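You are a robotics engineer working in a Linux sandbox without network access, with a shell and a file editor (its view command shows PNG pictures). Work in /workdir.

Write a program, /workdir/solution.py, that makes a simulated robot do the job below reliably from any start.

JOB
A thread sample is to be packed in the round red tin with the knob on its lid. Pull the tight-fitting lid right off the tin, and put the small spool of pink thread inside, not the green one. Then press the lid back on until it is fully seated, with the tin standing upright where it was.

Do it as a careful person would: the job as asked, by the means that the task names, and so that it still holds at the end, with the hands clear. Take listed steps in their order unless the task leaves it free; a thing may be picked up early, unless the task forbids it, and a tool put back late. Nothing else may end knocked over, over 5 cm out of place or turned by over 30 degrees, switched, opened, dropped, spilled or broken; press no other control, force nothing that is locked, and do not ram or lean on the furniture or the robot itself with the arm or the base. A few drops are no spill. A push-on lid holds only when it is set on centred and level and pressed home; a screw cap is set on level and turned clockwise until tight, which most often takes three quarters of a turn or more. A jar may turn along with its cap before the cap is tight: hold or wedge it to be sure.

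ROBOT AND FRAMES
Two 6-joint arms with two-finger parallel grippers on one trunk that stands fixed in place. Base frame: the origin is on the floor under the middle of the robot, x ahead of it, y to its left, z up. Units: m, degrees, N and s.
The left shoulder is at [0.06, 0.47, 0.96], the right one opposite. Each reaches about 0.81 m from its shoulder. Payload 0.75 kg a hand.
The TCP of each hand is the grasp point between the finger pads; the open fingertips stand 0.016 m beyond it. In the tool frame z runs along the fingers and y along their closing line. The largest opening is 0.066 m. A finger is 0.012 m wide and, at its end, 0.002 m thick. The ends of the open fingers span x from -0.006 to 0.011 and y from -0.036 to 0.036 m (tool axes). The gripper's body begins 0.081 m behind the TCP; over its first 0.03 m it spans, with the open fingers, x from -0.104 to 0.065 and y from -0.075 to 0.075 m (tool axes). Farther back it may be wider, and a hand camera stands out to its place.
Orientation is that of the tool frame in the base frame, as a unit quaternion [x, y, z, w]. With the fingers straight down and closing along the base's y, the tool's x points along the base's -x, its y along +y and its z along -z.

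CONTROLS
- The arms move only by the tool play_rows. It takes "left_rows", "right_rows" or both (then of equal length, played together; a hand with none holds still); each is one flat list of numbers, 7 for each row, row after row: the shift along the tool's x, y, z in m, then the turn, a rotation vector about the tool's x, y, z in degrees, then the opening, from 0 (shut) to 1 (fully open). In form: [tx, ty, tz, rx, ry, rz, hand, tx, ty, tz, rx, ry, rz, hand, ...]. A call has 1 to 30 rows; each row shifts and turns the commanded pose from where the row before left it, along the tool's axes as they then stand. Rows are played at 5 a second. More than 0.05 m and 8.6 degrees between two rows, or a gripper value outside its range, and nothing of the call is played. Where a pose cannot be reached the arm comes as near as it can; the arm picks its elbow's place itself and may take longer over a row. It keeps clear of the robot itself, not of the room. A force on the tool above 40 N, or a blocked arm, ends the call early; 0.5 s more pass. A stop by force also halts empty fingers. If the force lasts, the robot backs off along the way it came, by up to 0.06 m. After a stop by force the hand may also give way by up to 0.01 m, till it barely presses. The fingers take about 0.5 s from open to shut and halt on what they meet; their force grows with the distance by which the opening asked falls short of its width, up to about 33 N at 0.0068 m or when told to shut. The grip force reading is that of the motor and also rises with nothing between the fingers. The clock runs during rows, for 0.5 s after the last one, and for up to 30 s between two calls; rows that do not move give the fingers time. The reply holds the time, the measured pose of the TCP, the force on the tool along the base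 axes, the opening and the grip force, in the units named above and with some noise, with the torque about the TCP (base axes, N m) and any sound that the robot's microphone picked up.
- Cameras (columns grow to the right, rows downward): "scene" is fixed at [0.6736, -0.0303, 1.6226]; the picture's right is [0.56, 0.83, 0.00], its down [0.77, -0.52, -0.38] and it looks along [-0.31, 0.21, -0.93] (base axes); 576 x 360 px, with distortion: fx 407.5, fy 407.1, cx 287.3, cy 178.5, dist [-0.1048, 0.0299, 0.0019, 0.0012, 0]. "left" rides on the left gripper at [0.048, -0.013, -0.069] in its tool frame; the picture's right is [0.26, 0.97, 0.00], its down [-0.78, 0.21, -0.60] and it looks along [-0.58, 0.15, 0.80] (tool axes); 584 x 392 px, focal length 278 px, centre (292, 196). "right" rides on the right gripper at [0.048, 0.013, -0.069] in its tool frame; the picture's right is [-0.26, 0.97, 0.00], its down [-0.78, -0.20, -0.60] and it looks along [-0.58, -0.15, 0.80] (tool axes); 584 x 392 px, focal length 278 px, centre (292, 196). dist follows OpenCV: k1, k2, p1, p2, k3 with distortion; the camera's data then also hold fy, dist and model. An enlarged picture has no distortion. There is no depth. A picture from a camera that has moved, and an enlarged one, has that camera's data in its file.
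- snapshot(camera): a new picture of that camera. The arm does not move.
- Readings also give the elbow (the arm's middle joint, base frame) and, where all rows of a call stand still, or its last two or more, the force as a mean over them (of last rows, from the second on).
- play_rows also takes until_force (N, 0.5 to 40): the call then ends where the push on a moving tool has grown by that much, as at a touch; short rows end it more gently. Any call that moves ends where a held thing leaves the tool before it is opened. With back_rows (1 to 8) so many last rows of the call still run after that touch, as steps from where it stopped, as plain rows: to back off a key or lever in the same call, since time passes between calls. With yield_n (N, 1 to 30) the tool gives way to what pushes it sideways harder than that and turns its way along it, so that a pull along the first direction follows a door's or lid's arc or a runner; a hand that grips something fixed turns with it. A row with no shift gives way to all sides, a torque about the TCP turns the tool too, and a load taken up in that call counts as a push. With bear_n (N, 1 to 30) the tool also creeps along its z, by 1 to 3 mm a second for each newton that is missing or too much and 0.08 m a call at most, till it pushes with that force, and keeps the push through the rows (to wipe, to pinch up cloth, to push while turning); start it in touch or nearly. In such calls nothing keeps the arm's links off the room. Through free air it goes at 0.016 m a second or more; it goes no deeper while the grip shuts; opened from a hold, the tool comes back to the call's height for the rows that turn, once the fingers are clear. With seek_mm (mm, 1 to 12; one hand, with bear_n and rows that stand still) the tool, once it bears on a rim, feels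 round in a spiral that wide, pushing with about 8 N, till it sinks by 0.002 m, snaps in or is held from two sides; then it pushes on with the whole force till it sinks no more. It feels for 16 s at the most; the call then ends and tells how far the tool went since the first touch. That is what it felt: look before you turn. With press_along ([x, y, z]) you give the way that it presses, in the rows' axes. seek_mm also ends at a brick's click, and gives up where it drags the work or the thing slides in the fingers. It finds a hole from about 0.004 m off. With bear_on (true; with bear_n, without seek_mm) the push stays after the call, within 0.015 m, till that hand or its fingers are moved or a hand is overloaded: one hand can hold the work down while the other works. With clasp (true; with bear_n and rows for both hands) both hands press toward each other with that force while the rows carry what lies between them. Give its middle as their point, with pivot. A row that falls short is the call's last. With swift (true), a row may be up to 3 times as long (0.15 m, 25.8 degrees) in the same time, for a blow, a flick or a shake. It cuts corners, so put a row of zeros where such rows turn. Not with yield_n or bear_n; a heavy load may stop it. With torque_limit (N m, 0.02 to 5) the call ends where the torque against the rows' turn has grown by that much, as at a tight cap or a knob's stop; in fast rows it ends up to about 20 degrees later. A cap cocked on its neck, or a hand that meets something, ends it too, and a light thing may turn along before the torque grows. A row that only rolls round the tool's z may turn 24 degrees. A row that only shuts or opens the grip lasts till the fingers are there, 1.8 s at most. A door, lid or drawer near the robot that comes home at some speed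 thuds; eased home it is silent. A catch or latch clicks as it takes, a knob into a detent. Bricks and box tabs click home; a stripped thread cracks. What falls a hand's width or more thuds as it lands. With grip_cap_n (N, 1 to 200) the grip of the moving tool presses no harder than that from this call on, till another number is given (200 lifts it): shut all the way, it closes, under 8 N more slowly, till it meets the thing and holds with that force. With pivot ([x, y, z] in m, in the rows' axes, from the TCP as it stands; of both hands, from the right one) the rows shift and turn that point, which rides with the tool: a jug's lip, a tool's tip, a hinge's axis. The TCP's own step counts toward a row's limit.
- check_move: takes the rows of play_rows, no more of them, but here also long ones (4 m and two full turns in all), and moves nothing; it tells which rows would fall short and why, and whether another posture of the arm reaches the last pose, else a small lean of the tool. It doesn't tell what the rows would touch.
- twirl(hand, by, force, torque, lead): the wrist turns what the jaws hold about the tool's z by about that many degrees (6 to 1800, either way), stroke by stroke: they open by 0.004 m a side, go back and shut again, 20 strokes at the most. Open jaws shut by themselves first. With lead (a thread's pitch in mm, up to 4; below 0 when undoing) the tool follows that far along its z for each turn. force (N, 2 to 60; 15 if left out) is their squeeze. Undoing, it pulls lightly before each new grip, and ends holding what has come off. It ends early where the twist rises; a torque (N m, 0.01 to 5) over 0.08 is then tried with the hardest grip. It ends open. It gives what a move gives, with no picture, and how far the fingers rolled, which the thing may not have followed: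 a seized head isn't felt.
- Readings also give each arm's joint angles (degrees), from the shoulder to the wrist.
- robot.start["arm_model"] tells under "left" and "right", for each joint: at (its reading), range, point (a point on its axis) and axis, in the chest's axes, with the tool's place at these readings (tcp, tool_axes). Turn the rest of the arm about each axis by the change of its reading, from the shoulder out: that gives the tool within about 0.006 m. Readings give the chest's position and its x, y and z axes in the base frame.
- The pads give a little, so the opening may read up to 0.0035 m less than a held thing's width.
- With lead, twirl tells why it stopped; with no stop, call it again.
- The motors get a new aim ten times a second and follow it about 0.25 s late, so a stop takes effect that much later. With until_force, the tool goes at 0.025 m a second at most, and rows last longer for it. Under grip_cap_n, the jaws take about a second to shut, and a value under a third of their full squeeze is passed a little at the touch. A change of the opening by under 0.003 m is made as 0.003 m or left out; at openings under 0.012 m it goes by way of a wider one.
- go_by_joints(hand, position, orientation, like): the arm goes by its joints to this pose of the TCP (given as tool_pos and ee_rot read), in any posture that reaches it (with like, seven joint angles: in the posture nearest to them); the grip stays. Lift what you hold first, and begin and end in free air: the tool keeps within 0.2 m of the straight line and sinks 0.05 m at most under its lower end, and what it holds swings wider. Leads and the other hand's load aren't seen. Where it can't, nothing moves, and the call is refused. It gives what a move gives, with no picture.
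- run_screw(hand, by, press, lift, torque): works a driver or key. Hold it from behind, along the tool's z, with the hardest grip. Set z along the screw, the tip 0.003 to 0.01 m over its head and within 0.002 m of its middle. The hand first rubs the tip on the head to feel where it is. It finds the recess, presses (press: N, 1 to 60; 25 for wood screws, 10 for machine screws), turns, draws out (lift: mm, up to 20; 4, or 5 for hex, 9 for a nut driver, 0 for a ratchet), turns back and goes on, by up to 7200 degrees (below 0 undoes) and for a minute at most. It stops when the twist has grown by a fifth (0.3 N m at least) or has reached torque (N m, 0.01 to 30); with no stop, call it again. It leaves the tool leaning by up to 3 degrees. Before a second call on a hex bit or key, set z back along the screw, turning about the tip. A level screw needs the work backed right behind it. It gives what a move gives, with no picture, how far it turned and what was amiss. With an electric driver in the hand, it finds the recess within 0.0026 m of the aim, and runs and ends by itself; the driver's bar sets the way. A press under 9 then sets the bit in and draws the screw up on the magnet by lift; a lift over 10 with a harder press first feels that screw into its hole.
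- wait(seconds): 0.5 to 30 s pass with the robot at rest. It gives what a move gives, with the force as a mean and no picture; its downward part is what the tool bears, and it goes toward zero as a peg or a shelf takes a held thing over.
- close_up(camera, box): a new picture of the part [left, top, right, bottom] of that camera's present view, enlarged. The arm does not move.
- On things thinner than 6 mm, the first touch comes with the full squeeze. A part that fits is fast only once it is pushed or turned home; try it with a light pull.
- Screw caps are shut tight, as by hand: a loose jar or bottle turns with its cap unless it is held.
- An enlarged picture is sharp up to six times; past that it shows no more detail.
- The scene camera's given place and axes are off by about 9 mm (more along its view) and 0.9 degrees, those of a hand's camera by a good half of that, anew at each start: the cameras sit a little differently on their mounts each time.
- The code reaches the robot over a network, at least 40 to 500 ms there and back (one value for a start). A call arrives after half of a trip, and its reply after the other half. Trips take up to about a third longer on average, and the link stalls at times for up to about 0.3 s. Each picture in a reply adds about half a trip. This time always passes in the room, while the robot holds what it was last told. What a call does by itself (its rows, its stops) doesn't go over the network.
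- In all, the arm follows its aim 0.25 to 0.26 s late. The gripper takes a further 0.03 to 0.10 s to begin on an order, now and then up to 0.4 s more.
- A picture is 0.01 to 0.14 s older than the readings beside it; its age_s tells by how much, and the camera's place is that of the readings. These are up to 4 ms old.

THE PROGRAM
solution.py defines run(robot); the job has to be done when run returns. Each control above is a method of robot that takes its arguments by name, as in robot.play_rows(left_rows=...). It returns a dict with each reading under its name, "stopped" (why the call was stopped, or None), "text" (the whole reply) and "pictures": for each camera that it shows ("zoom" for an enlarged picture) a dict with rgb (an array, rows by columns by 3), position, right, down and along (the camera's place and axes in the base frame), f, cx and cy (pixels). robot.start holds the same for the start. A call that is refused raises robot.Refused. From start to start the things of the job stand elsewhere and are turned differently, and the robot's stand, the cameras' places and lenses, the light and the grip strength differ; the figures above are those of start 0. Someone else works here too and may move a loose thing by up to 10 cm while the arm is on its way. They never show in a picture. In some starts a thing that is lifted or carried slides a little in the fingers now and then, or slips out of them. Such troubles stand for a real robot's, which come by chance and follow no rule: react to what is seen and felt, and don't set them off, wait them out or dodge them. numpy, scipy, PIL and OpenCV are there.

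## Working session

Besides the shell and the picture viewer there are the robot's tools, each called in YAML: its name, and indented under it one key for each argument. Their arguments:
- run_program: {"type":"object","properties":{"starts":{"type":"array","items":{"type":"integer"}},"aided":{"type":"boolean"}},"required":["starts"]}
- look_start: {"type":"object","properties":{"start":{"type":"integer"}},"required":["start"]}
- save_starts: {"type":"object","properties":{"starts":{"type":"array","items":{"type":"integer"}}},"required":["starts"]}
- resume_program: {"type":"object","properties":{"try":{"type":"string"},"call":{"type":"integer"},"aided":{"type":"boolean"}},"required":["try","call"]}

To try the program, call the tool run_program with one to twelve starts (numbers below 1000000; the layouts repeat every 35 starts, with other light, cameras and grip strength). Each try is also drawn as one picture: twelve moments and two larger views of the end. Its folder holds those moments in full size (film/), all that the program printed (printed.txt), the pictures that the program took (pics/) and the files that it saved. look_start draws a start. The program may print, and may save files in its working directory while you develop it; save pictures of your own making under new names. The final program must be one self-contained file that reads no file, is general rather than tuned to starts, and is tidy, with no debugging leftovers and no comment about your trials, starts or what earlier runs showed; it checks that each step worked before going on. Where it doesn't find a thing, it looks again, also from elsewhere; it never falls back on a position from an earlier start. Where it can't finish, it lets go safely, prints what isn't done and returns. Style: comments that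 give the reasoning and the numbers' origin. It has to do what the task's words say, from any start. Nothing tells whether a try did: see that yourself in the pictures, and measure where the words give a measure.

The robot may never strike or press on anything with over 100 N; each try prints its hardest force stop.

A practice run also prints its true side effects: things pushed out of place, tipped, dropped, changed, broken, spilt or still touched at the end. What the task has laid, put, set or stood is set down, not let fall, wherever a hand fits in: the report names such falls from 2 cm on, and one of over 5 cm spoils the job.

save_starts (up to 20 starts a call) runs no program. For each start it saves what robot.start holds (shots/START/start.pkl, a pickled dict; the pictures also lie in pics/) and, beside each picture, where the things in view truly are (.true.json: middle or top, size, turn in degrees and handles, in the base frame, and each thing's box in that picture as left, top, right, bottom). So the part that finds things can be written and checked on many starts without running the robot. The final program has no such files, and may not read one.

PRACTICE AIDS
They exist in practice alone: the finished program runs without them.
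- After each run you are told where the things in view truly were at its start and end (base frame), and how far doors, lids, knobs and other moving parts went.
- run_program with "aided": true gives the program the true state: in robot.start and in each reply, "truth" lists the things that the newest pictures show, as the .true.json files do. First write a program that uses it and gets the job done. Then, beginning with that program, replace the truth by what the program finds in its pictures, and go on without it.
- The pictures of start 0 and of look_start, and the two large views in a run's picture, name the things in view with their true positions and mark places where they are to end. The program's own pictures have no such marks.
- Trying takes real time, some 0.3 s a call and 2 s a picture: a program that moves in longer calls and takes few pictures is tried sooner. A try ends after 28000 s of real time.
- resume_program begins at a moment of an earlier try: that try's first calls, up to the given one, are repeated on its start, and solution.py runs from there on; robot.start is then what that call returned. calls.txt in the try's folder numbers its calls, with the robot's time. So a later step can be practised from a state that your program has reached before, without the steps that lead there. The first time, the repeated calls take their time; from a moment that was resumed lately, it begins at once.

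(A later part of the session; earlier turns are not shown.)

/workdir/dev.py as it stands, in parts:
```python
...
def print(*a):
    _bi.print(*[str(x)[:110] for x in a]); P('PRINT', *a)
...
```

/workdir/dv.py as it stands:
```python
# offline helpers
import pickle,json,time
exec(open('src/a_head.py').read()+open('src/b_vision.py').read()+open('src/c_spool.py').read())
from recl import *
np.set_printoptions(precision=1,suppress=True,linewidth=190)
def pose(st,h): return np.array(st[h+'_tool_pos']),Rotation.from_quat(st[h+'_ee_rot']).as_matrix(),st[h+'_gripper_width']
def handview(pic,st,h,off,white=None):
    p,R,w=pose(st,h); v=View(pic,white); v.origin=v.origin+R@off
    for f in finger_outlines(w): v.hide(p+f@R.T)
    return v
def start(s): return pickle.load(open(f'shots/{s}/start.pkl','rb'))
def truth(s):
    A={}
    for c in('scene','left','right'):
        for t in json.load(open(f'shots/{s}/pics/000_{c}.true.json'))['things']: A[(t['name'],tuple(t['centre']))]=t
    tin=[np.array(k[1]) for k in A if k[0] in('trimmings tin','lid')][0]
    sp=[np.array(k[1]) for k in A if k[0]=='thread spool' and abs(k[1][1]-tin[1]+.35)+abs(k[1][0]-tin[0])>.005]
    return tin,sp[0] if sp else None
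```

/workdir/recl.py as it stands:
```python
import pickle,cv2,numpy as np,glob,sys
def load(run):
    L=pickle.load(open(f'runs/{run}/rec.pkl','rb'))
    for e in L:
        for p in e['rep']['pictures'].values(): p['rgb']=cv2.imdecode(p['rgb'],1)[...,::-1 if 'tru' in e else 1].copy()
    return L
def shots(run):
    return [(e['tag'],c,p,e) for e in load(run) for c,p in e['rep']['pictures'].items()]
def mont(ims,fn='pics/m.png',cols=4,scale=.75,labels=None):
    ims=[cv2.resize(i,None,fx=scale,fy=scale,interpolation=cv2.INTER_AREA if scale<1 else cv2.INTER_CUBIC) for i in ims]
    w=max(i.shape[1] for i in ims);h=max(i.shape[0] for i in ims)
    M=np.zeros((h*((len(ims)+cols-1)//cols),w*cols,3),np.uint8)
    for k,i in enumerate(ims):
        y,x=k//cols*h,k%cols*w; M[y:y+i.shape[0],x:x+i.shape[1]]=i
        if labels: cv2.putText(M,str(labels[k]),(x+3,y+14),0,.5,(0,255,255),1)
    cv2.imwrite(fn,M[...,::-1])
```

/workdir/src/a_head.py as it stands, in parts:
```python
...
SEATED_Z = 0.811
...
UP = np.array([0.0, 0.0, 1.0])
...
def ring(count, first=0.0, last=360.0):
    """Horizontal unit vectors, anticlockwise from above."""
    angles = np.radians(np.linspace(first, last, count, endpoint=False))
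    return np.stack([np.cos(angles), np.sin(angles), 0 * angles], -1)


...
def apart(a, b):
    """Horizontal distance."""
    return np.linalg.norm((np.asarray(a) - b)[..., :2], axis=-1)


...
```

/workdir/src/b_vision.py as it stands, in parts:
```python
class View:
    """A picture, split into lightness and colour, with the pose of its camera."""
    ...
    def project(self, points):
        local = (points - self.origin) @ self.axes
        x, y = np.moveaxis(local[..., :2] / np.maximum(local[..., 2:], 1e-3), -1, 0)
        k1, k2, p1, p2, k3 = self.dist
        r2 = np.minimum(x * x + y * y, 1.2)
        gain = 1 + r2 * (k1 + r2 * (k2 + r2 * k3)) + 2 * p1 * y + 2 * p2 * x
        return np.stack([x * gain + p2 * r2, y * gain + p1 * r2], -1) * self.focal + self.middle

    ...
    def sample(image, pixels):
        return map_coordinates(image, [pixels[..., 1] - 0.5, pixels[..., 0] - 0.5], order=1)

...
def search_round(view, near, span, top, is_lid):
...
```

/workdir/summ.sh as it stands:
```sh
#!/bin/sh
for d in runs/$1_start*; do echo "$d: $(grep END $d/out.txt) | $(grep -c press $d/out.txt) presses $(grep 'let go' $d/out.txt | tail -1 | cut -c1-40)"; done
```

```bash
cd /workdir && ./summ.sh 016 | cut -c1-130; grep -H 'spot rel' runs/016*/out.txt | sed 's/runs.//;s/.out.txt//' | head -5; cut -c1-140 runs/016_start15/out.txt | sed -n 44,85p
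```

```text
runs/016_start14: END t 262.7 tin [459. 100. 780.] lid-tin [ 0.  0. -0.] tilt 0 | 2 presses   let go ['snap', 'pop', 'snap'] tin [
runs/016_start15: END t 450.0 tin [404.  71. 780.] lid-tin [-13. 213. -46.] tilt 0 | 0 presses   let go [] tin [404.  71. 780.] li
runs/016_start16: END t 260.2 tin [505.  87. 780.] lid-tin [ 0.  0. -0.] tilt 0 | 2 presses   let go ['snap', 'pop', 'snap'] tin [
runs/016_start17: END t 278.1 tin [456. 155. 780.] lid-tin [ 0.  0. -0.] tilt 0 | 2 presses   let go ['snap'] tin [456. 155. 780.]
runs/016_start18: END t 218.9 tin [ 504. -115.  780.] lid-tin [ 0.  0. -0.] tilt 0 | 2 presses   let go ['snap'] tin [ 504. -115. 
runs/016_start19: END t 218.8 tin [459. 263. 780.] lid-tin [ 0.  0. -0.] tilt 0 | 2 presses   let go ['snap'] tin [459. 263. 780.]
runs/016_start20: END t 278.0 tin [458.  58. 780.] lid-tin [ 0.  0. -0.] tilt 0 | 2 presses   let go ['snap'] tin [458.  58. 780.]
runs/016_start21: END t 223.6 tin [456. -75. 780.] lid-tin [ 0.  0. -0.] tilt 0 | 2 presses   let go ['snap'] tin [456. -75. 780.]
runs/016_start22: END t 212.4 tin [508. 336. 780.] lid-tin [ 0.  0. -0.] tilt 0 | 2 presses   let go ['snap', 'pop', 'snap'] tin [
runs/016_start23: END t 211.9 tin [455.  45. 780.] lid-tin [ 0.  0. -0.] tilt 0 | 2 presses   let go ['snap'] tin [455.  45. 780.]
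runs/016_start8: END t 221.3 tin [457. -56. 780.] lid-tin [ 0.  0. -0.] tilt 0 | 2 presses   let go ['snap'] tin [457. -56. 780.] 
runs/016_start9: END t 199.4 tin [ 405. -107.  780.] lid-tin [ 0.  0. -0.] tilt 0 | 2 presses   let go ['snap'] tin [ 405. -107.  
016_start14:  spot rel [-20.  231.2 -45. ] tilt 0
016_start15:  spot rel [-20.  213.4 -45. ] tilt 0
016_start16:  spot rel [-10.  218.5 -45. ] tilt 10
016_start17:  spot rel [-10.  219.7 -45. ] tilt 0
016_start18:  spot rel [ -20.  -480.8  -45. ] tilt 5
== lay_lid_aside t=86.1 call=38
== find_lid t=86.1 call=38
  mv l [380.6 295.7 886.4] e [-0.2 -0.5  1.4] r 0.5 F [12.7, -7.6, -4.3] w 0.0657 
  [39] fit lid [395.5 289.8 763.4] n [0.8 0.4] sup 0.97 vs true [ 4.5  5.8 -1.6]
== pack_spool t=88.6 call=40
== find_spool t=88.6 call=40
  mv l [346.8 362.3 961.9] e [-0.6  0.2  1.9] r 0.3 F [11.5, -5.9, -0.8] w 0.0657 
  anchor l [ 272.1  517.1 1024. ]
  mv r [ 291.1 -233.3  919.4] e [ 0.1 -0.1  0.5] r 0.2 F [-8.0, -9.2, 0.0] w 0.066 
  [43] green [ 421.  -294.3  766.6] U 0.80 vs ;
  [43] pink [ 339.4 -183.9  770.5] U 0.87 vs [ -1.6 -20.9  -0.5];
  plan right tilt 30 swing 0 place [416.6  85.9 786.5] rel [  6.5  10.1 -23.5]
== find_rim t=99.3 call=44
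  mv r [386.7  42.9 916.7] e [-1.7  1.  -5. ] r 0.5 F [-14.4, -22.6, -3.4] w 0.066 
  [45] fit rim [412.8  57.1 800. ] n [-2.   5.9] sup 0.85 vs true [  8.8 -13.9 -10. ]
  mv r [ 289.1 -233.9  882.2] e [-0.5  0.9  2.3] r 0.4 F [8.5, 10.2, -3.4] w 0.066 
  [48] green [ 406.2 -263.   765. ] U 0.86 vs ;
  [48] pink [ 324.  -158.6  767.3] U 0.89 vs [-17.    4.4  -3.7];
  mv r [ 302.3 -181.5  842.6] e [0.9 0.1 1. ] r 0.5 F [-7.3, -8.8, 4.2] w 0.0531 
  [50] green [ 421.4 -264.5  767.1] U 0.90 vs ;
  [50] pink [ 334.3 -153.6  767.9] U 0.89 vs [-6.7  9.4 -3.1];
  mv r [ 326.7 -162.1  808.2] e [ 0.5 -0.3  0.3] r 0.1 F [-7.5, -7.1, 5.9] w 0.0531 
  [52] pink [ 334.6 -150.7  767.3] U 0.90 vs [-6.4 12.3 -3.7];
  mv r [ 332.2 -153.3  794.7] e [-4.7 -5.1 13.4] r 0.5 F [-6.8, -7.7, 6.1] w 0.0531 
PRINT Trying again, because the hand met something on its way to the spool.
== recover t=123.4 call=54
  mv r [ 324.2 -161.7  876.9] e [-4.8 -4.4 11.9] r 0.3 F [-0.1, 0.2, -11.1] w 0.0531 
  let go [] tin [404.  71. 780.] lid-tin [-13. 213. -46.] tilt 0 0
== pack_spool t=133.4 call=59
== find_spool t=133.4 call=59
  mv r [ 290.  -204.7  928.9] e [-1.1 -3.6 13.8] r 0.6 F [1.4, 1.9, -9.3] w 0.066 
  [60] green [ 419.9 -277.2  766.2] U 0.79 vs ;
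  [60] pink [ 338.1 -166.5  771.7] U 0.86 vs [-2.9 -3.5  0.7];
  plan right tilt 30 swing 0 place [416.6  85.9 786.5] rel [  6.5  10.1 -23.5]
== find_rim t=136.3 call=61
  mv r [386.7  35.5 934.6] e [-1.6 -6.4 12.9] r 0.3 F [-12.5, -19.4, -4.5] w 0.066 
  [62] fit rim [404.5  45.8 812.2] n [ 3.4 -5.9] sup 0.63 vs true [  0.5 -25.2   2.2]
  plan right tilt 25 swing 0 place [417.8  65.8 786.5] rel [ 13.3  20.  -25.7]
  mv r [ 292.  -218.9  899.4] e [-3.8 -6.4 12.4] r 0.4 F [10.5, 7.6, -2.1] w 0.066 
  [65] green [ 413.  -268.7  765.5] U 0.85 vs ;
  [65] pink [ 330.2 -161.6  769.5] U 0.89 vs [-10.8   1.4  -1.5];
  mv r [ 310.4 -184.4  856.9] e [-1.8 -3.2 10.6] r 0.4 F [-6.7, -8.8, 2.9] w 0.0531 
```

View /workdir/runs/016_start9/film.png

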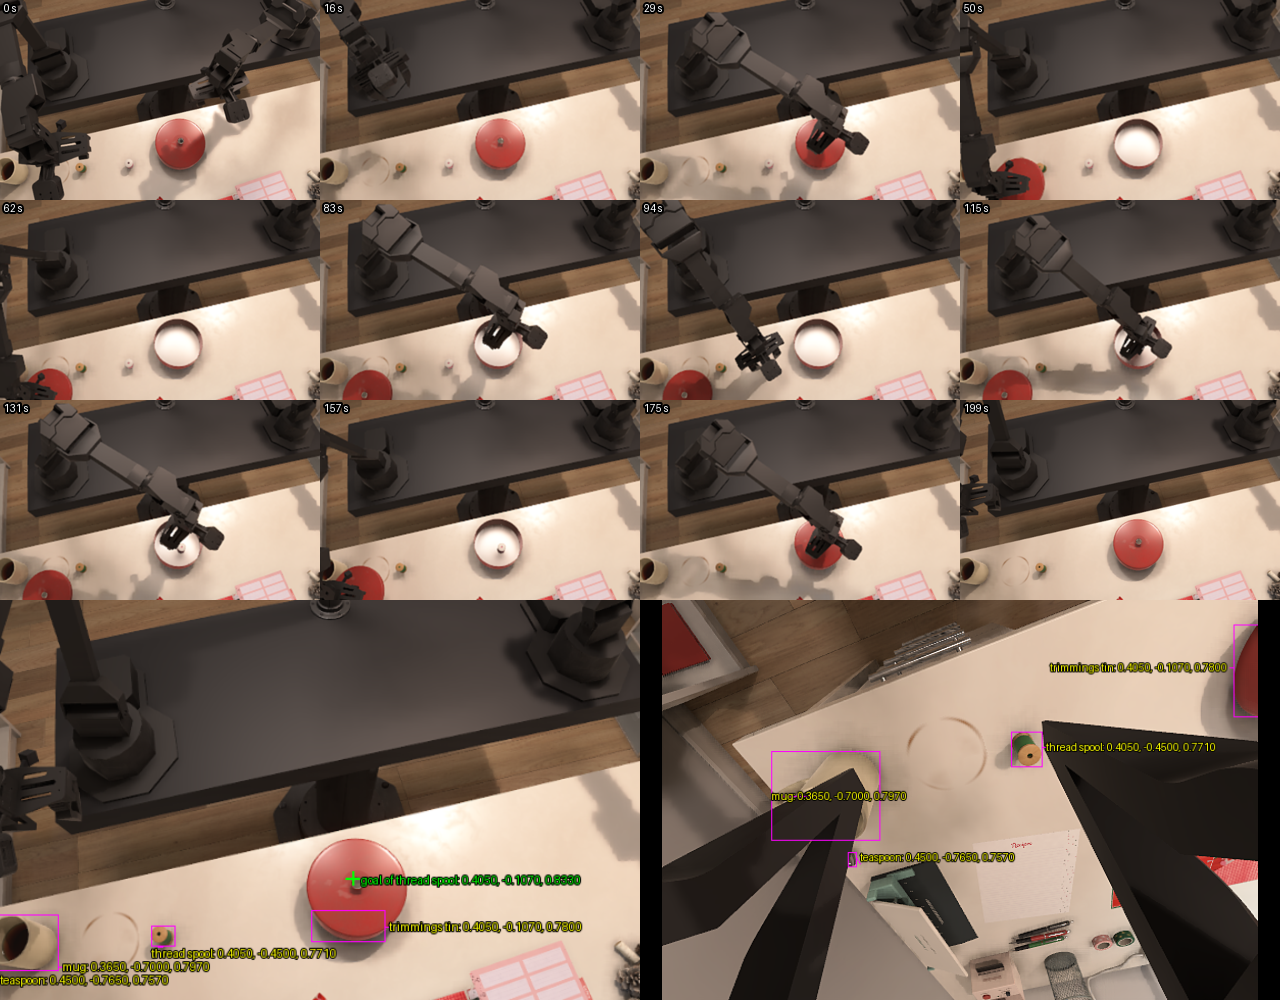

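```bash
cd /workdir && cat > t1.py <<'E'
from dv import *
L=load('016_start15')
for i in (49,51,53,55):
    e=L[i]; print(i,e['call'],len(e['kw'].get('right_rows',[]))//7, np.round(np.reshape(e['kw'].get('right_rows',[]),(-1,7))[:,:3].sum(0)*1000,1)); print(e['rep']['text'][:1200]); print()
ims=[L[i]['rep']['pictures']['right']['rgb'] for i in (43,45,52,62)]
mont(ims,cols=2,scale=1)
E
python t1.py
```

```text
49 play_rows 12 [-20.4  30.6  63.1]
t: 116.6
left_tool_pos: [0.2697, 0.5169, 1.0256]
left_ee_rot: [0.001, 1.0, 0.0, -0.009]
left_wrist_force: [4.0, 1.7, -0.6]
left_ft_torque: [0.03, -0.03, 0.03]
left_gripper_width: 0.0657
left_finger_force: 0.1
left_joint angles: [-12.4, -26.4, 0.0, 122.1, -0.2, 85.3, -12.5]
left_elbow: [-0.018, 0.4529, 1.2548]
right_tool_pos: [0.305, -0.2003, 0.8426]
right_ee_rot: [-0.373, 0.89, 0.099, 0.242]
right_wrist_force: [-7.3, -8.8, 4.2]
right_ft_torque: [-0.34, 0.24, -0.12]
right_gripper_width: 0.0531
right_finger_force: 0.0
right_joint angles: [48.8, 4.5, 0.0, 138.4, -15.5, 7.2, 18.1]
right_elbow: [0.115, -0.408, 1.2541]
right joints allow a turn about the tool's z of: [160.0, -190.0]
chest position: [-0.0001, 0.0, 0.9599]
chest axes: [[1.0, 0.0, 0.0], [0.0, 1.0, 0.0], [0.0, 0.0, 1.0]]

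51 play_rows 10 [-9.2 -6.4 45.8]
t: 120.6
left_tool_pos: [0.2698, 0.5169, 1.0256]
left_ee_rot: [0.0, 1.0, 0.0, -0.008]
left_wrist_force: [3.6, 1.2, 0.2]
left_ft_torque: [0.03, -0.04, 0.03]
left_gripper_width: 0.0657
left_finger_force: 0.1
left_joint angles: [-12.5, -26.5, 0.0, 122.1, -0.2, 85.3, -12.5]
left_elbow: [-0.019, 0.453, 1.2549]
right_tool_pos: [0.3294, -0.1809, 0.8082]
right_ee_rot: [-0.375, 0.89, 0.101, 0.238]
right_wrist_force: [-7.5, -7.1, 5.9]
right_ft_torque: [-0.35, 0.2, -0.13]
right_gripper_width: 0.0531
right_finger_force: 0.0
right_joint angles: [47.4, 14.9, 0.0, 132.7, -18.5, 2.6, 20.0]
right_elbow: [0.1509, -0.3708, 1.235]
right joints allow a turn about the tool's z of: [170.0, -220.0]
chest position: [-0.0001, 0.0, 0.9599]
chest axes: [[1.0, 0.0, 0.0], [0.0, 1.0, 0.0], [0.0, 0.0, 1.0]]

53 play_rows 8 [-0.5  3.8 32. ]
t: 123.4
left_tool_pos: [0.2697, 0.5169, 1.0257]
left_ee_rot: [0.0, 1.0, 0.0, -0.008]
left_wrist_force: [3.6, 1.1, -0.7]
left_ft_torque: [0.02, -0.03, 0.02]
left_gripper_width: 0.0657
left_finger_force: 0.0
left_joint angles: [-12.5, -26.5, 0.0, 122.2, -0.2, 85.3, -12.5]
left_elbow: [-0.019, 0.453, 1.2549]
right_tool_pos: [0.3349, -0.1721, 0.7947]
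right_ee_rot: [-0.378, 0.89, 0.101, 0.236]
right_wrist_force: [-6.8, -7.7, 6.1]
right_ft_torque: [-0.27, 0.15, -0.15]
right_gripper_width: 0.0531
right_finger_force: 0.0
right_joint angles: [47.6, 18.6, 0.0, 130.4, -27.4, 1.5, 28.8]
right_elbow: [0.163, -0.358, 1.2248]
right hand out of reach, approached as far as the arm can: row 4 (row 4: the arm can't take that pose from this posture; short by 0.005 m and 0.0 degrees)
right joints allow a turn about the tool's z of: [190.0, -350.0]
chest position: [-0.0001, 0.0, 0.9599]
chest axes: [[1.0, 0.0, 0.0], [0.0, 1.0, 0.0], [0.0, 0.0, 1.0]]

55 play_rows 1 [ -1.2   0.1 -15.2]
t: 127.0
left_tool_pos: [0.2696, 0.5169, 1.0258]
left_ee_rot: [0.0, 1.0, 0.0, -0.008]
left_wrist_force: [2.5, 0.5, -0.4]
left_ft_torque: [0.04, -0.02, 0.04]
left_gripper_width: 0.0657
left_finger_force: 0.0
left_joint angles: [-12.5, -26.5, 0.0, 122.2, -0.2, 85.3, -12.5]
left_elbow: [-0.019, 0.453, 1.2549]
right_tool_pos: [0.333, -0.1764, 0.7989]
right_ee_rot: [-0.383, 0.889, 0.096, 0.232]
right_wrist_force: [9.8, 6.7, -9.2]
right_ft_torque: [0.26, -0.17, 0.1]
right_gripper_width: 0.0531
right_finger_force: 0.1
right_joint angles: [47.6, 17.3, 0.0, 131.0, -19.8, 2.8, 20.5]
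right_elbow: [0.1588, -0.3619, 1.2291]
right joints allow a turn about the tool's z of: [190.0, -200.0]
chest position: [-0.0001, 0.0, 0.9599]
chest axes: [[1.0, 0.0, 0.0], [0.0, 1.0, 0.0], [0.0, 0.0, 1.0]]
```

View /workdir/pics/m.png

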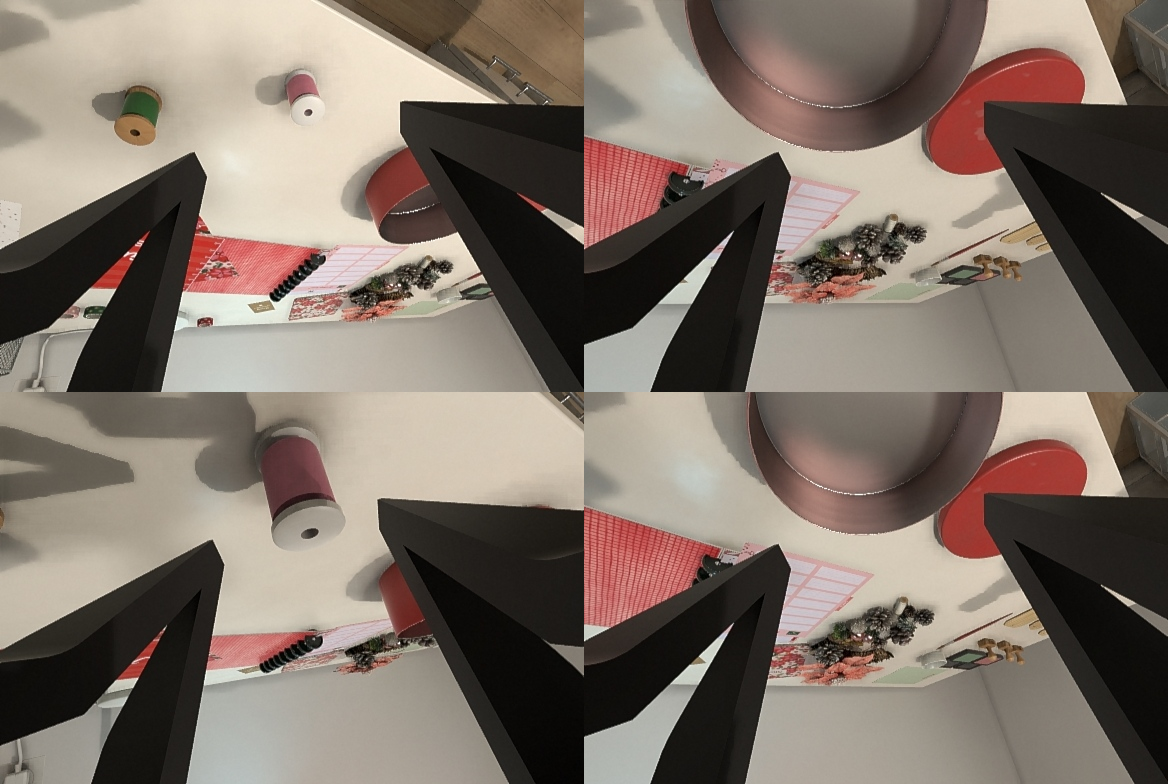

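```bash
cd /workdir && cat > t1.py <<'E'
from dv import *
L=load('016_start15'); print([k for k in L[53]['rep'].keys() if 'left' not in k])
L=load('010_start18')
for i,e in enumerate(L):
    r=e['rep']
    if r.get('stopped'): 
        print(i,r['stopped'],r['text'][-400:]); 
        for j in range(i-2,i+3): print(j,L[j]['call'],L[j]['tag'],L[j]['state']['right_tool_pos'],L[j]['state']['right_gripper_width'],{k:(v['centre'],v['tilt']) for k,v in L[j]['tru'].items()})
        idx=[j for j in range(i-3,len(L)) if L[j]['rep']['pictures']][:6]
        mont([p['rgb'] for j in idx for p in L[j]['rep']['pictures'].values()],cols=3,scale=.7,labels=idx)
E
python t1.py; grep -h PRINT runs/0{08,09,10,11,12,13,16}*/out.txt | sort | uniq -c
```

```text
['stopped', 'text', 't', 'right_tool_pos', 'right_ee_rot', 'right_wrist_force', 'right_ft_torque', 'right_gripper_width', 'right_finger_force', 'right_joint angles', 'right_elbow', 'right hand out of reach, approached as far as the arm can', "right joints allow a turn about the tool's z of", 'chest position', 'chest axes', 'truth', 'pictures']
96 stopped in row 5 (right hand): the force on the tool passed its limit at 40 N (the readings are from after the stop); the commanded pose is now the measured one w: [0.273, -0.3009, 1.101]
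right joints allow a turn about the tool's z of: [170.0, -170.0]
chest position: [0.0001, -0.0001, 0.96]
chest axes: [[1.0, 0.0, 0.0001], [0.0, 1.0, 0.0], [-0.0001, 0.0, 1.0]]
stops so far: 1, the hardest at 40 N
stopped in row 5 (right hand): the force on the tool passed its limit at 40 N (the readings are from after the stop); the commanded pose is now the measured one
94 play_rows close_tin [0.5124, -0.1122, 0.8302] 0.0189 {'tri': ([0.505, -0.112, 0.78], 0), 'lid': ([0.505, -0.112, 0.813], 0), 'sp': ([0.519, -0.101, 0.775], 0)}
95 play_rows close_tin [0.5123, -0.1124, 0.8303] 0.0189 {'tri': ([0.505, -0.112, 0.78], 0), 'lid': ([0.505, -0.112, 0.813], 0), 'sp': ([0.519, -0.101, 0.775], 0)}
96 play_rows close_tin [0.5122, -0.1122, 0.8302] 0.0189 {'tri': ([0.505, -0.112, 0.78], 0), 'lid': ([0.505, -0.112, 0.813], 0), 'sp': ([0.519, -0.101, 0.775], 0)}
97 wait recover [0.5121, -0.1122, 0.8302] 0.0189 {'tri': ([0.505, -0.112, 0.78], 0), 'lid': ([0.505, -0.112, 0.813], 0), 'sp': ([0.519, -0.101, 0.775], 0)}
98 play_rows recover [0.5136, -0.1111, 0.8763] 0.0189 {'tri': ([0.506, -0.112, 0.78], 0), 'lid': ([0.507, -0.112, 0.859], 1), 'sp': ([0.52, -0.101, 0.775], 0)}
139 stopped in row 4 (right hand): the force on the tool passed its limit at 40 N (the readings are from after the stop); the commanded pose is now the measured one  [0.2739, -0.3022, 1.0999]
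right joints allow a turn about the tool's z of: [170.0, -170.0]
chest position: [0.0001, -0.0001, 0.96]
chest axes: [[1.0, 0.0, 0.0001], [0.0, 1.0, 0.0], [-0.0001, 0.0, 1.0]]
stops so far: 2, the hardest at 40 N
stopped in row 4 (right hand): the force on the tool passed its limit at 40 N (the readings are from after the stop); the commanded pose is now the measured one
137 play_rows close_tin [0.5116, -0.1131, 0.8303] 0.0191 {'tri': ([0.506, -0.112, 0.78], 0), 'lid': ([0.506, -0.112, 0.813], 0), 'sp': ([0.52, -0.101, 0.775], 0)}
138 play_rows close_tin [0.5117, -0.1133, 0.8304] 0.0191 {'tri': ([0.506, -0.112, 0.78], 0), 'lid': ([0.506, -0.112, 0.813], 0), 'sp': ([0.52, -0.101, 0.775], 0)}
139 play_rows close_tin [0.5114, -0.1131, 0.8303] 0.0191 {'tri': ([0.506, -0.112, 0.78], 0), 'lid': ([0.506, -0.112, 0.813], 0), 'sp': ([0.52, -0.101, 0.775], 0)}
140 wait recover [0.5114, -0.1131, 0.8303] 0.0191 {'tri': ([0.506, -0.112, 0.78], 0), 'lid': ([0.506, -0.112, 0.813], 0), 'sp': ([0.52, -0.101, 0.775], 0)}
141 play_rows recover [0.5131, -0.1112, 0.8723] 0.0191 {'tri': ([0.508, -0.111, 0.78], 0), 'lid': ([0.509, -0.11, 0.855], 1), 'sp': ([0.521, -0.1, 0.775], 0)}
266 stopped in row 4 (right hand): the force on the tool passed its limit at 40 N (the readings are from after the stop); the commanded pose is now the measured one : [0.2712, -0.2951, 1.095]
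right joints allow a turn about the tool's z of: [170.0, -170.0]
chest position: [0.0001, -0.0001, 0.96]
chest axes: [[1.0, 0.0, 0.0001], [0.0, 1.0, 0.0], [-0.0001, 0.0, 1.0]]
stops so far: 3, the hardest at 40 N
stopped in row 4 (right hand): the force on the tool passed its limit at 40 N (the readings are from after the stop); the commanded pose is now the measured one
264 play_rows close_tin [0.5061, -0.097, 0.8304] 0.0191 {'tri': ([0.502, -0.095, 0.78], 0), 'lid': ([0.502, -0.095, 0.813], 0), 'sp': ([0.516, -0.084, 0.775], 0)}
265 play_rows close_tin [0.5062, -0.0971, 0.8305] 0.0191 {'tri': ([0.502, -0.095, 0.78], 0), 'lid': ([0.502, -0.095, 0.813], 0), 'sp': ([0.516, -0.084, 0.775], 0)}
266 play_rows close_tin [0.5059, -0.0969, 0.8304] 0.0191 {'tri': ([0.502, -0.095, 0.78], 0), 'lid': ([0.502, -0.095, 0.813], 0), 'sp': ([0.516, -0.084, 0.775], 0)}
267 wait recover [0.5068, -0.0964, 0.8325] 0.0191 {'tri': ([0.502, -0.095, 0.78], 0), 'lid': ([0.503, -0.094, 0.815], 1), 'sp': ([0.516, -0.084, 0.775], 0)}
268 play_rows recover [0.51, -0.0933, 0.8768] 0.0191 {'tri': ([0.505, -0.092, 0.78], 0), 'lid': ([0.506, -0.091, 0.86], 2), 'sp': ([0.518, -0.082, 0.775], 0)}
306 stopped in row 5 (right hand): the force on the tool passed its limit at 40 N (the readings are from after the stop); the commanded pose is now the measured one  [0.2801, -0.3012, 1.0871]
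right joints allow a turn about the tool's z of: [170.0, -170.0]
chest position: [0.0001, -0.0001, 0.96]
chest axes: [[1.0, 0.0, 0.0001], [0.0, 1.0, 0.0], [-0.0001, 0.0, 1.0]]
stops so far: 4, the hardest at 40 N
stopped in row 5 (right hand): the force on the tool passed its limit at 40 N (the readings are from after the stop); the commanded pose is now the measured one
304 play_rows close_tin [0.5131, -0.0951, 0.8481] 0.0195 {'tri': ([0.505, -0.092, 0.78], 0), 'lid': ([0.507, -0.093, 0.826], 1), 'sp': ([0.518, -0.082, 0.775], 0)}
305 play_rows close_tin [0.5097, -0.0959, 0.8339] 0.0197 {'tri': ([0.504, -0.094, 0.78], 0), 'lid': ([0.504, -0.094, 0.813], 0), 'sp': ([0.517, -0.083, 0.775], 0)}
306 play_rows close_tin [0.5095, -0.0957, 0.8337] 0.0197 {'tri': ([0.504, -0.094, 0.78], 0), 'lid': ([0.504, -0.094, 0.813], 0), 'sp': ([0.517, -0.083, 0.775], 0)}
307 wait recover [0.5095, -0.0956, 0.8337] 0.0195 {'tri': ([0.504, -0.094, 0.78], 0), 'lid': ([0.504, -0.094, 0.813], 0), 'sp': ([0.517, -0.083, 0.775], 0)}
308 play_rows recover [0.5117, -0.094, 0.8788] 0.0195 {'tri': ([0.506, -0.092, 0.78], 0), 'lid': ([0.507, -0.092, 0.858], 2), 'sp': ([0.52, -0.081, 0.775], 0)}
     12 PRINT Trying again, because the hand met something on its way to the spool.
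      1 PRINT Trying again, because the left arm stopped: stopped in row 1 (left hand): the force on the tool passed its limit at 40 N (the readings are from after the stop); the commanded pose is now the measured one.
      1 PRINT Trying again, because the left arm stopped: stopped in row 1 (left hand): the force on the tool passed its limit at 46 N (the readings are from after the stop); the commanded pose is now the measured one.
      2 PRINT Trying again, because the left arm stopped: stopped in row 4 (left hand): the force on the tool passed its limit at 40 N (the readings are from after the stop); the commanded pose is now the measured one.
      1 PRINT Trying again, because the left arm stopped: stopped in row 4 (left hand): the force on the tool passed its limit at 49 N (the readings are from after the stop); the commanded pose is now the measured one.
      6 PRINT Trying again, because the left arm stopped: stopped in row 5 (left hand): the force on the tool passed its limit at 40 N (the readings are from after the stop); the commanded pose is now the measured one.
      2 PRINT Trying again, because the lid does not slip over the rim.
     12 PRINT Trying again, because the lid is not to be seen.
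      2 PRINT Trying again, because the right arm stopped: stopped in row 4 (right hand): the force on the tool passed its limit at 40 N (the readings are from after the stop); the commanded pose is now the measured one.
      2 PRINT Trying again, because the right arm stopped: stopped in row 5 (right hand): the force on the tool passed its limit at 40 N (the readings are from after the stop); the commanded pose is now the measured one.
      6 PRINT Trying again, because the spool is no longer where it was seen.
     27 PRINT done
      3 PRINT not donegrep: runs/011*/out.txt: No such file or directory
```

View /workdir/pics/m.png

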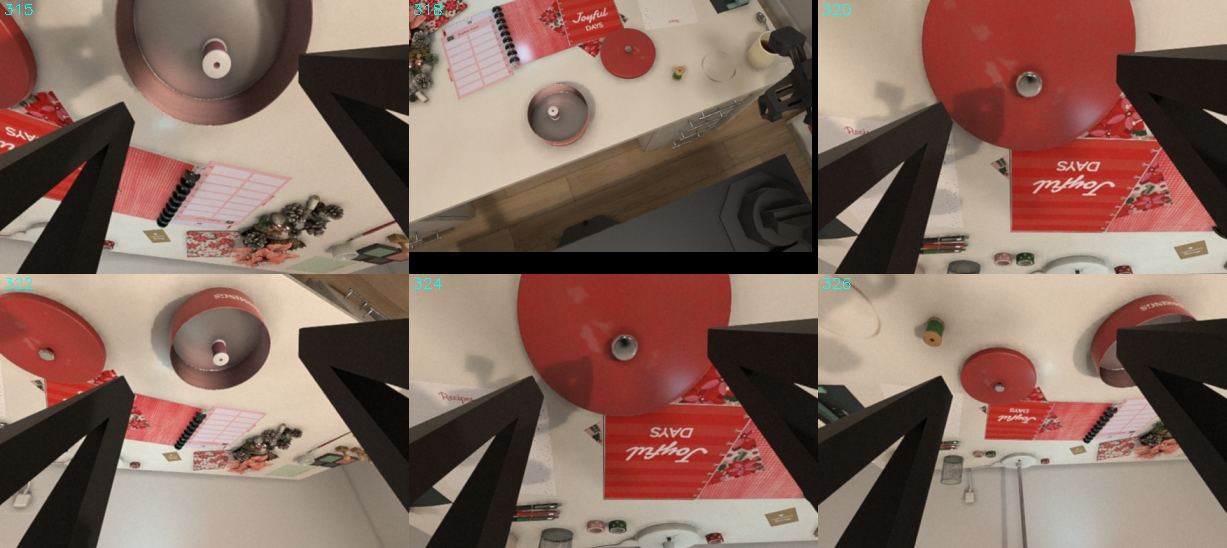

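```bash
cd /workdir && awk '/call=30[0-9]/{f=1} f' runs/010_start18/out.txt | cut -c1-175 | head -36
```

```text
== recover t=632.3 call=307
  mv r [511.7 -94.  880.3] e [ 2.2  1.7 15.3] r 1.5 F [-5.5, -2.1, -9.2] w 0.0195 tin [506. -92. 780.] lid-tin [ 1.  0. 45.] tilt 2
  mv r [ 630.9 -356.4  875.5] e [ 2.5  2.5 10.5] r 1.5 F [-29.8, -4.7, -4.0] w 0.0195 tin [506. -92. 780.] lid-tin [ 121. -264.   40.] tilt 4
  mv r [ 632.3 -357.5  865.5] e [ 3.9  1.4 10. ] r 1.2 F [2.9, 1.1, 4.6] w 0.0195 tin [506. -92. 780.] lid-tin [ 123. -266.   30.] tilt 4
  lowered 74.8
  push 0 [ 633.  -355.8  866.4] F [-8.7, -1.6, -5.5] d [ 0.1 -1.3 -0.1 -0.7  0.   0.1] tin [506. -92. 780.] lid-tin [ 123. -264.   31.] tilt 4
== lay_lid_aside t=650.1 call=314
== find_lid t=650.1 call=314
  mv r [ 492.9 -112.3  937.7] e [ 3.1 -1.3  8.8] r 1.3 F [-14.6, -12.4, -3.3] w 0.0655 
  [315] fit lid [ 598.5 -214.5  811.4] n [-1.5  7. ] sup 0.22 vs true [-31.5 137.5  46.4]
  mv r [ 427.6 -233.5  975. ] e [ 1.5  0.2 15. ] r 2.2 F [15.0, 10.7, 2.7] w 0.0655 
  mv r [ 601.6 -356.4  873. ] e [ -3.5   0.4 -10.4] r 1.2 F [-25.6, -5.6, -2.2] w 0.0655 
  [320] fit lid [ 667.1 -354.1  790.3] n [ 24.8 -16.1] sup 0.34 vs true [37.1 -2.1 25.3]
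  mv r [ 377.4 -204.9 1025.3] e [-0.1 -0.  -2.1] r 0.4 F [11.3, 8.5, 3.3] w 0.0655 
  mv r [ 606.6 -360.3  878.4] e [-0.4  0.3 -5. ] r 0.5 F [-17.2, -3.5, -0.8] w 0.0655 
  [324] fit lid [ 649.4 -358.7  789.2] n [ 14.7 -18.1] sup 0.39 vs true [19.4 -6.7 24.2]
  mv r [ 349.  -356.8 1030. ] e [-0.6  0.7  2.6] r 0.6 F [12.3, 2.7, 3.1] w 0.0655 
  mv r [ 613.5 -359.2  881. ] e [-1.5  1.3 -2.4] r 0.6 F [-28.2, -5.3, -2.0] w 0.0655 
  [328] fit lid [ 637.3 -347.1  797.6] n [ 12.1 -11.1] sup 0.38 vs true [ 7.3  4.9 32.6]
  mv r [ 510.7 -405.2  953.7] e [ 0.2  1.4 -6.3] r 0.5 F [18.9, 3.8, 0.3] w 0.0655 
  mv l [ 377.4  212.2 1028.4] e [1.1 0.7 0.9] r 0.3 F [-9.3, 9.2, -5.7] w 0.0659 
  mv r [ 336.8 -486.5 1031.7] e [-1.5 -0.3  4.3] r 0.7 F [8.8, -2.2, 3.8] w 0.0655 
  mv r [ 610.3 -359.2  883.2] e [-0.8 -2.5 -0.2] r 0.4 F [-26.6, -6.0, -2.8] w 0.0655 
  [338] fit lid [ 647.7 -356.9  791.6] n [ 14.7 -17.6] sup 0.41 vs true [17.7 -4.9 26.6]
  mv r [ 509.5 -406.   954.1] e [ 1.2  0.6 -5.9] r 1.0 F [18.2, 3.7, 0.7] w 0.0655 
  mv l [ 348.   364.2 1028.4] e [-0.6  1.2  0.9] r 0.3 F [-9.7, 4.3, -4.8] w 0.0659 
  mv r [458.2 -92.  885.1] e [-0.4  0.9  0.1] r 0.4 F [-19.7, -19.1, -3.9] w 0.0655 
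  [345] fit lid [ 580.4 -147.4  832.5] n [-7.7 -4.5] sup 0.07 vs true [-49.6 204.6  67.5]
  mv r [ 355.7 -620.  1030.8] e [-0.5 -0.5  3.4] r 0.7 F [-8.3, 6.8, -5.3] w 0.0655 
  mv l [ 337.8  490.3 1036.4] e [-0.7 -0.8  8.9] r 1.6 F [7.0, -0.1, 4.7] w 0.0659 
PRINT Trying again, because the lid is not to be seen.
== recover t=751.3 call=352
  push 0 [ 337.5  490.3 1036.1] F [2.6, 1.3, -4.4] d [ 0.  -0.9 -0.5  0.1 -0.   0.1] tin [506. -92. 780.] lid-tin [ 124. -260.  -46.] tilt 0
== lay_lid_aside t=759.0 call=356
== find_lid t=759.0 call=356
  mv r [ 491.1 -113.1  926.3] e [ 1.3 -2.1 -2.6] r 0.6 F [-22.1, -19.0, -5.7] w 0.0655 
```

```bash
cd /workdir && cat > slide.py <<'E'
import pickle,glob,numpy as np,sys
for d in sorted(sum([glob.glob(f'runs/{r}_start*') for r in sys.argv[1:]],[])):
    L=pickle.load(open(d+'/rec.pkl','rb')); out=[];cur=None
    for i,e in enumerate(L):
        s=e['state']; h=[h for h in('left','right') if s[h+'_finger_force']>8 and .015<s[h+'_gripper_width']<.05]
        if h:
            h=h[0]; p=np.array(s[h+'_tool_pos'])
            k=min([k for k in('lid','sp') if k in e['tru']],key=lambda k:np.linalg.norm(p-e['tru'][k]['centre']))
            if cur is None: cur=[k,[],[]]; out.append(cur)
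            cur[1].append((p[2]-e['tru'][k]['centre'][2])*1000); cur[2].append(e['tru'][k]['tilt'])
        else: cur=None
        if e['rep'].get('stopped'): print('   STOP',i,e['rep']['stopped'][:150])
    print(d[5:],' | '.join(f"{k} dz {min(z)-z[0]:.0f}..{max(z)-z[0]:.0f} t{max(t)}" for k,z,t in out))
E
python slide.py 012 013 016
```

```text
012_start0 lid dz -1..0 t1 | sp dz 0..1 t1 | sp dz -1..0 t1 | lid dz -0..1 t0
012_start18 lid dz 0..2 t2 | sp dz -1..0 t1 | lid dz -1..0 t6
012_start28 lid dz -1..1 t1 | sp dz -1..1 t1 | lid dz 0..2 t1
012_start9 lid dz 0..2 t2 | sp dz -1..0 t1 | lid dz -2..0 t0
013_start1 lid dz -1..1 t1 | sp dz -4..0 t6 | sp dz -0..1 t1 | lid dz -0..0 t1
013_start10 lid dz -0..1 t1 | sp dz -1..1 t1 | lid dz -0..0 t1
013_start11 lid dz -1..1 t1 | sp dz 0..5 t1 | lid dz -1..1 t0
013_start12 lid dz -1..1 t1 | sp dz -0..1 t1 | lid dz -1..0 t1
013_start13 lid dz -1..0 t1 | sp dz -0..1 t2 | sp dz -0..2 t1 | lid dz 0..1 t1
013_start2 lid dz -1..0 t1 | sp dz -0..0 t1 | lid dz -0..1 t1
013_start3 lid dz -1..0 t1 | sp dz -0..1 t1 | lid dz 0..2 t1
013_start4 lid dz -0..1 t1 | sp dz -4..0 t4 | lid dz -1..1 t1
013_start5 lid dz -0..1 t1 | sp dz -1..1 t1 | lid dz -1..1 t0
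013_start6 lid dz -0..3 t2 | sp dz 0..1 t1 | sp dz -0..1 t1 | sp dz -1..0 t1 | lid dz -3..0 t1
013_start7 lid dz -1..0 t2 | sp dz 0..1 t2 | lid dz -0..1 t1
013_start8 lid dz -0..2 t2 | sp dz -1..0 t1 | lid dz -2..0 t22 | lid dz -2..0 t2
016_start14 lid dz -0..3 t2 | sp dz 0..1 t0 | sp dz -2..0 t1 | lid dz -2..1 t7
016_start15 lid dz -1..1 t2
016_start16 lid dz -1..1 t2 | sp dz -0..1 t1 | sp dz -1..0 t2 | lid dz -1..0 t7
016_start17 lid dz -1..0 t1 | sp dz -2..1 t2 | sp dz -1..1 t2 | lid dz 0..2 t7
016_start18 lid dz -1..1 t2 | sp dz -1..0 t4 | lid dz -1..0 t7
016_start19 lid dz -2..0 t1 | sp dz -3..1 t2 | lid dz 0..3 t7
016_start20 lid dz -0..3 t2 | sp dz -2..0 t2 | lid dz -2..0 t7
016_start21 lid dz -1..1 t2 | sp dz -1..0 t1 | lid dz -1..0 t7
016_start22 lid dz 0..2 t1 | sp dz -1..1 t1 | lid dz -1..0 t7
016_start23 lid dz -0..1 t1 | sp dz -1..0 t1 | lid dz -1..1 t7
016_start8 lid dz -1..2 t2 | sp dz -1..0 t1 | lid dz -2..0 t7
016_start9 lid dz -1..2 t3 | sp dz -1..0 t2 | lid dz -2..0 t7
```

```bash
cd /workdir && cat > t1.py <<'E'
from dv import *
out=[]
for s in range(35):
    st=start(s); tin,_=truth(s); v=View(st['pictures']['scene'])
    c,sc=search_round(v,[.5,0],(.25,.7),SEATED_Z,True)
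    k=c+0.016*UP
    pts=np.vstack([k,k+.005*ring(6)])
    r=v.sample(v.red,v.project(pts)); f=v.sample(v.red,v.project(c+.035*ring(12)))
    out.append(f"{s}:{sc:.2f} e{apart(c,tin)*1000:.0f} k{r[0]:.2f}/{r.min():.2f} f{np.median(f):.2f}")
print(' | '.join(out))
E
python t1.py
```

```text
0:0.56 e26 k0.04/0.04 f0.75 | 1:0.57 e18 k0.03/0.03 f0.60 | 2:0.68 e9 k0.02/0.02 f0.84 | 3:0.75 e10 k0.02/0.02 f0.84 | 4:0.63 e8 k0.03/0.03 f0.62 | 5:0.73 e17 k0.03/0.03 f0.79 | 6:0.68 e9 k0.02/0.02 f0.78 | 7:0.74 e14 k0.04/0.04 f0.83 | 8:0.74 e17 k0.03/0.03 f0.78 | 9:0.49 e11 k0.04/0.04 f0.58 | 10:0.83 e16 k0.04/0.04 f0.77 | 11:0.85 e10 k0.06/0.04 f0.77 | 12:0.83 e11 k0.02/0.02 f0.74 | 13:0.92 e1 k0.05/0.04 f0.84 | 14:0.75 e13 k0.04/0.04 f0.85 | 15:0.82 e15 k0.08/0.08 f0.85 | 16:0.89 e6 k0.04/0.02 f0.82 | 17:0.65 e15 k0.04/0.04 f0.75 | 18:0.78 e4 k0.03/0.03 f0.81 | 19:0.41 e4 k0.07/-0.01 f0.53 | 20:0.81 e21 k0.04/0.02 f0.78 | 21:0.72 e14 k0.02/0.02 f0.79 | 22:0.73 e9 k0.06/0.04 f0.62 | 23:0.79 e12 k0.03/0.03 f0.75 | 24:0.88 e9 k0.04/0.04 f0.86 | 25:0.81 e12 k0.05/0.05 f0.75 | 26:0.78 e5 k0.03/0.03 f0.77 | 27:0.70 e15 k0.07/0.07 f0.86 | 28:0.76 e28 k0.08/0.06 f0.88 | 29:0.88 e4 k0.02/0.02 f0.85 | 30:0.69 e13 k0.04/0.03 f0.74 | 31:0.78 e9 k0.04/0.04 f0.89 | 32:0.86 e9 k0.03/0.03 f0.86 | 33:0.64 e8 k0.03/0.02 f0.65 | 34:0.77 e28 k0.07/0.04 f0.86
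```

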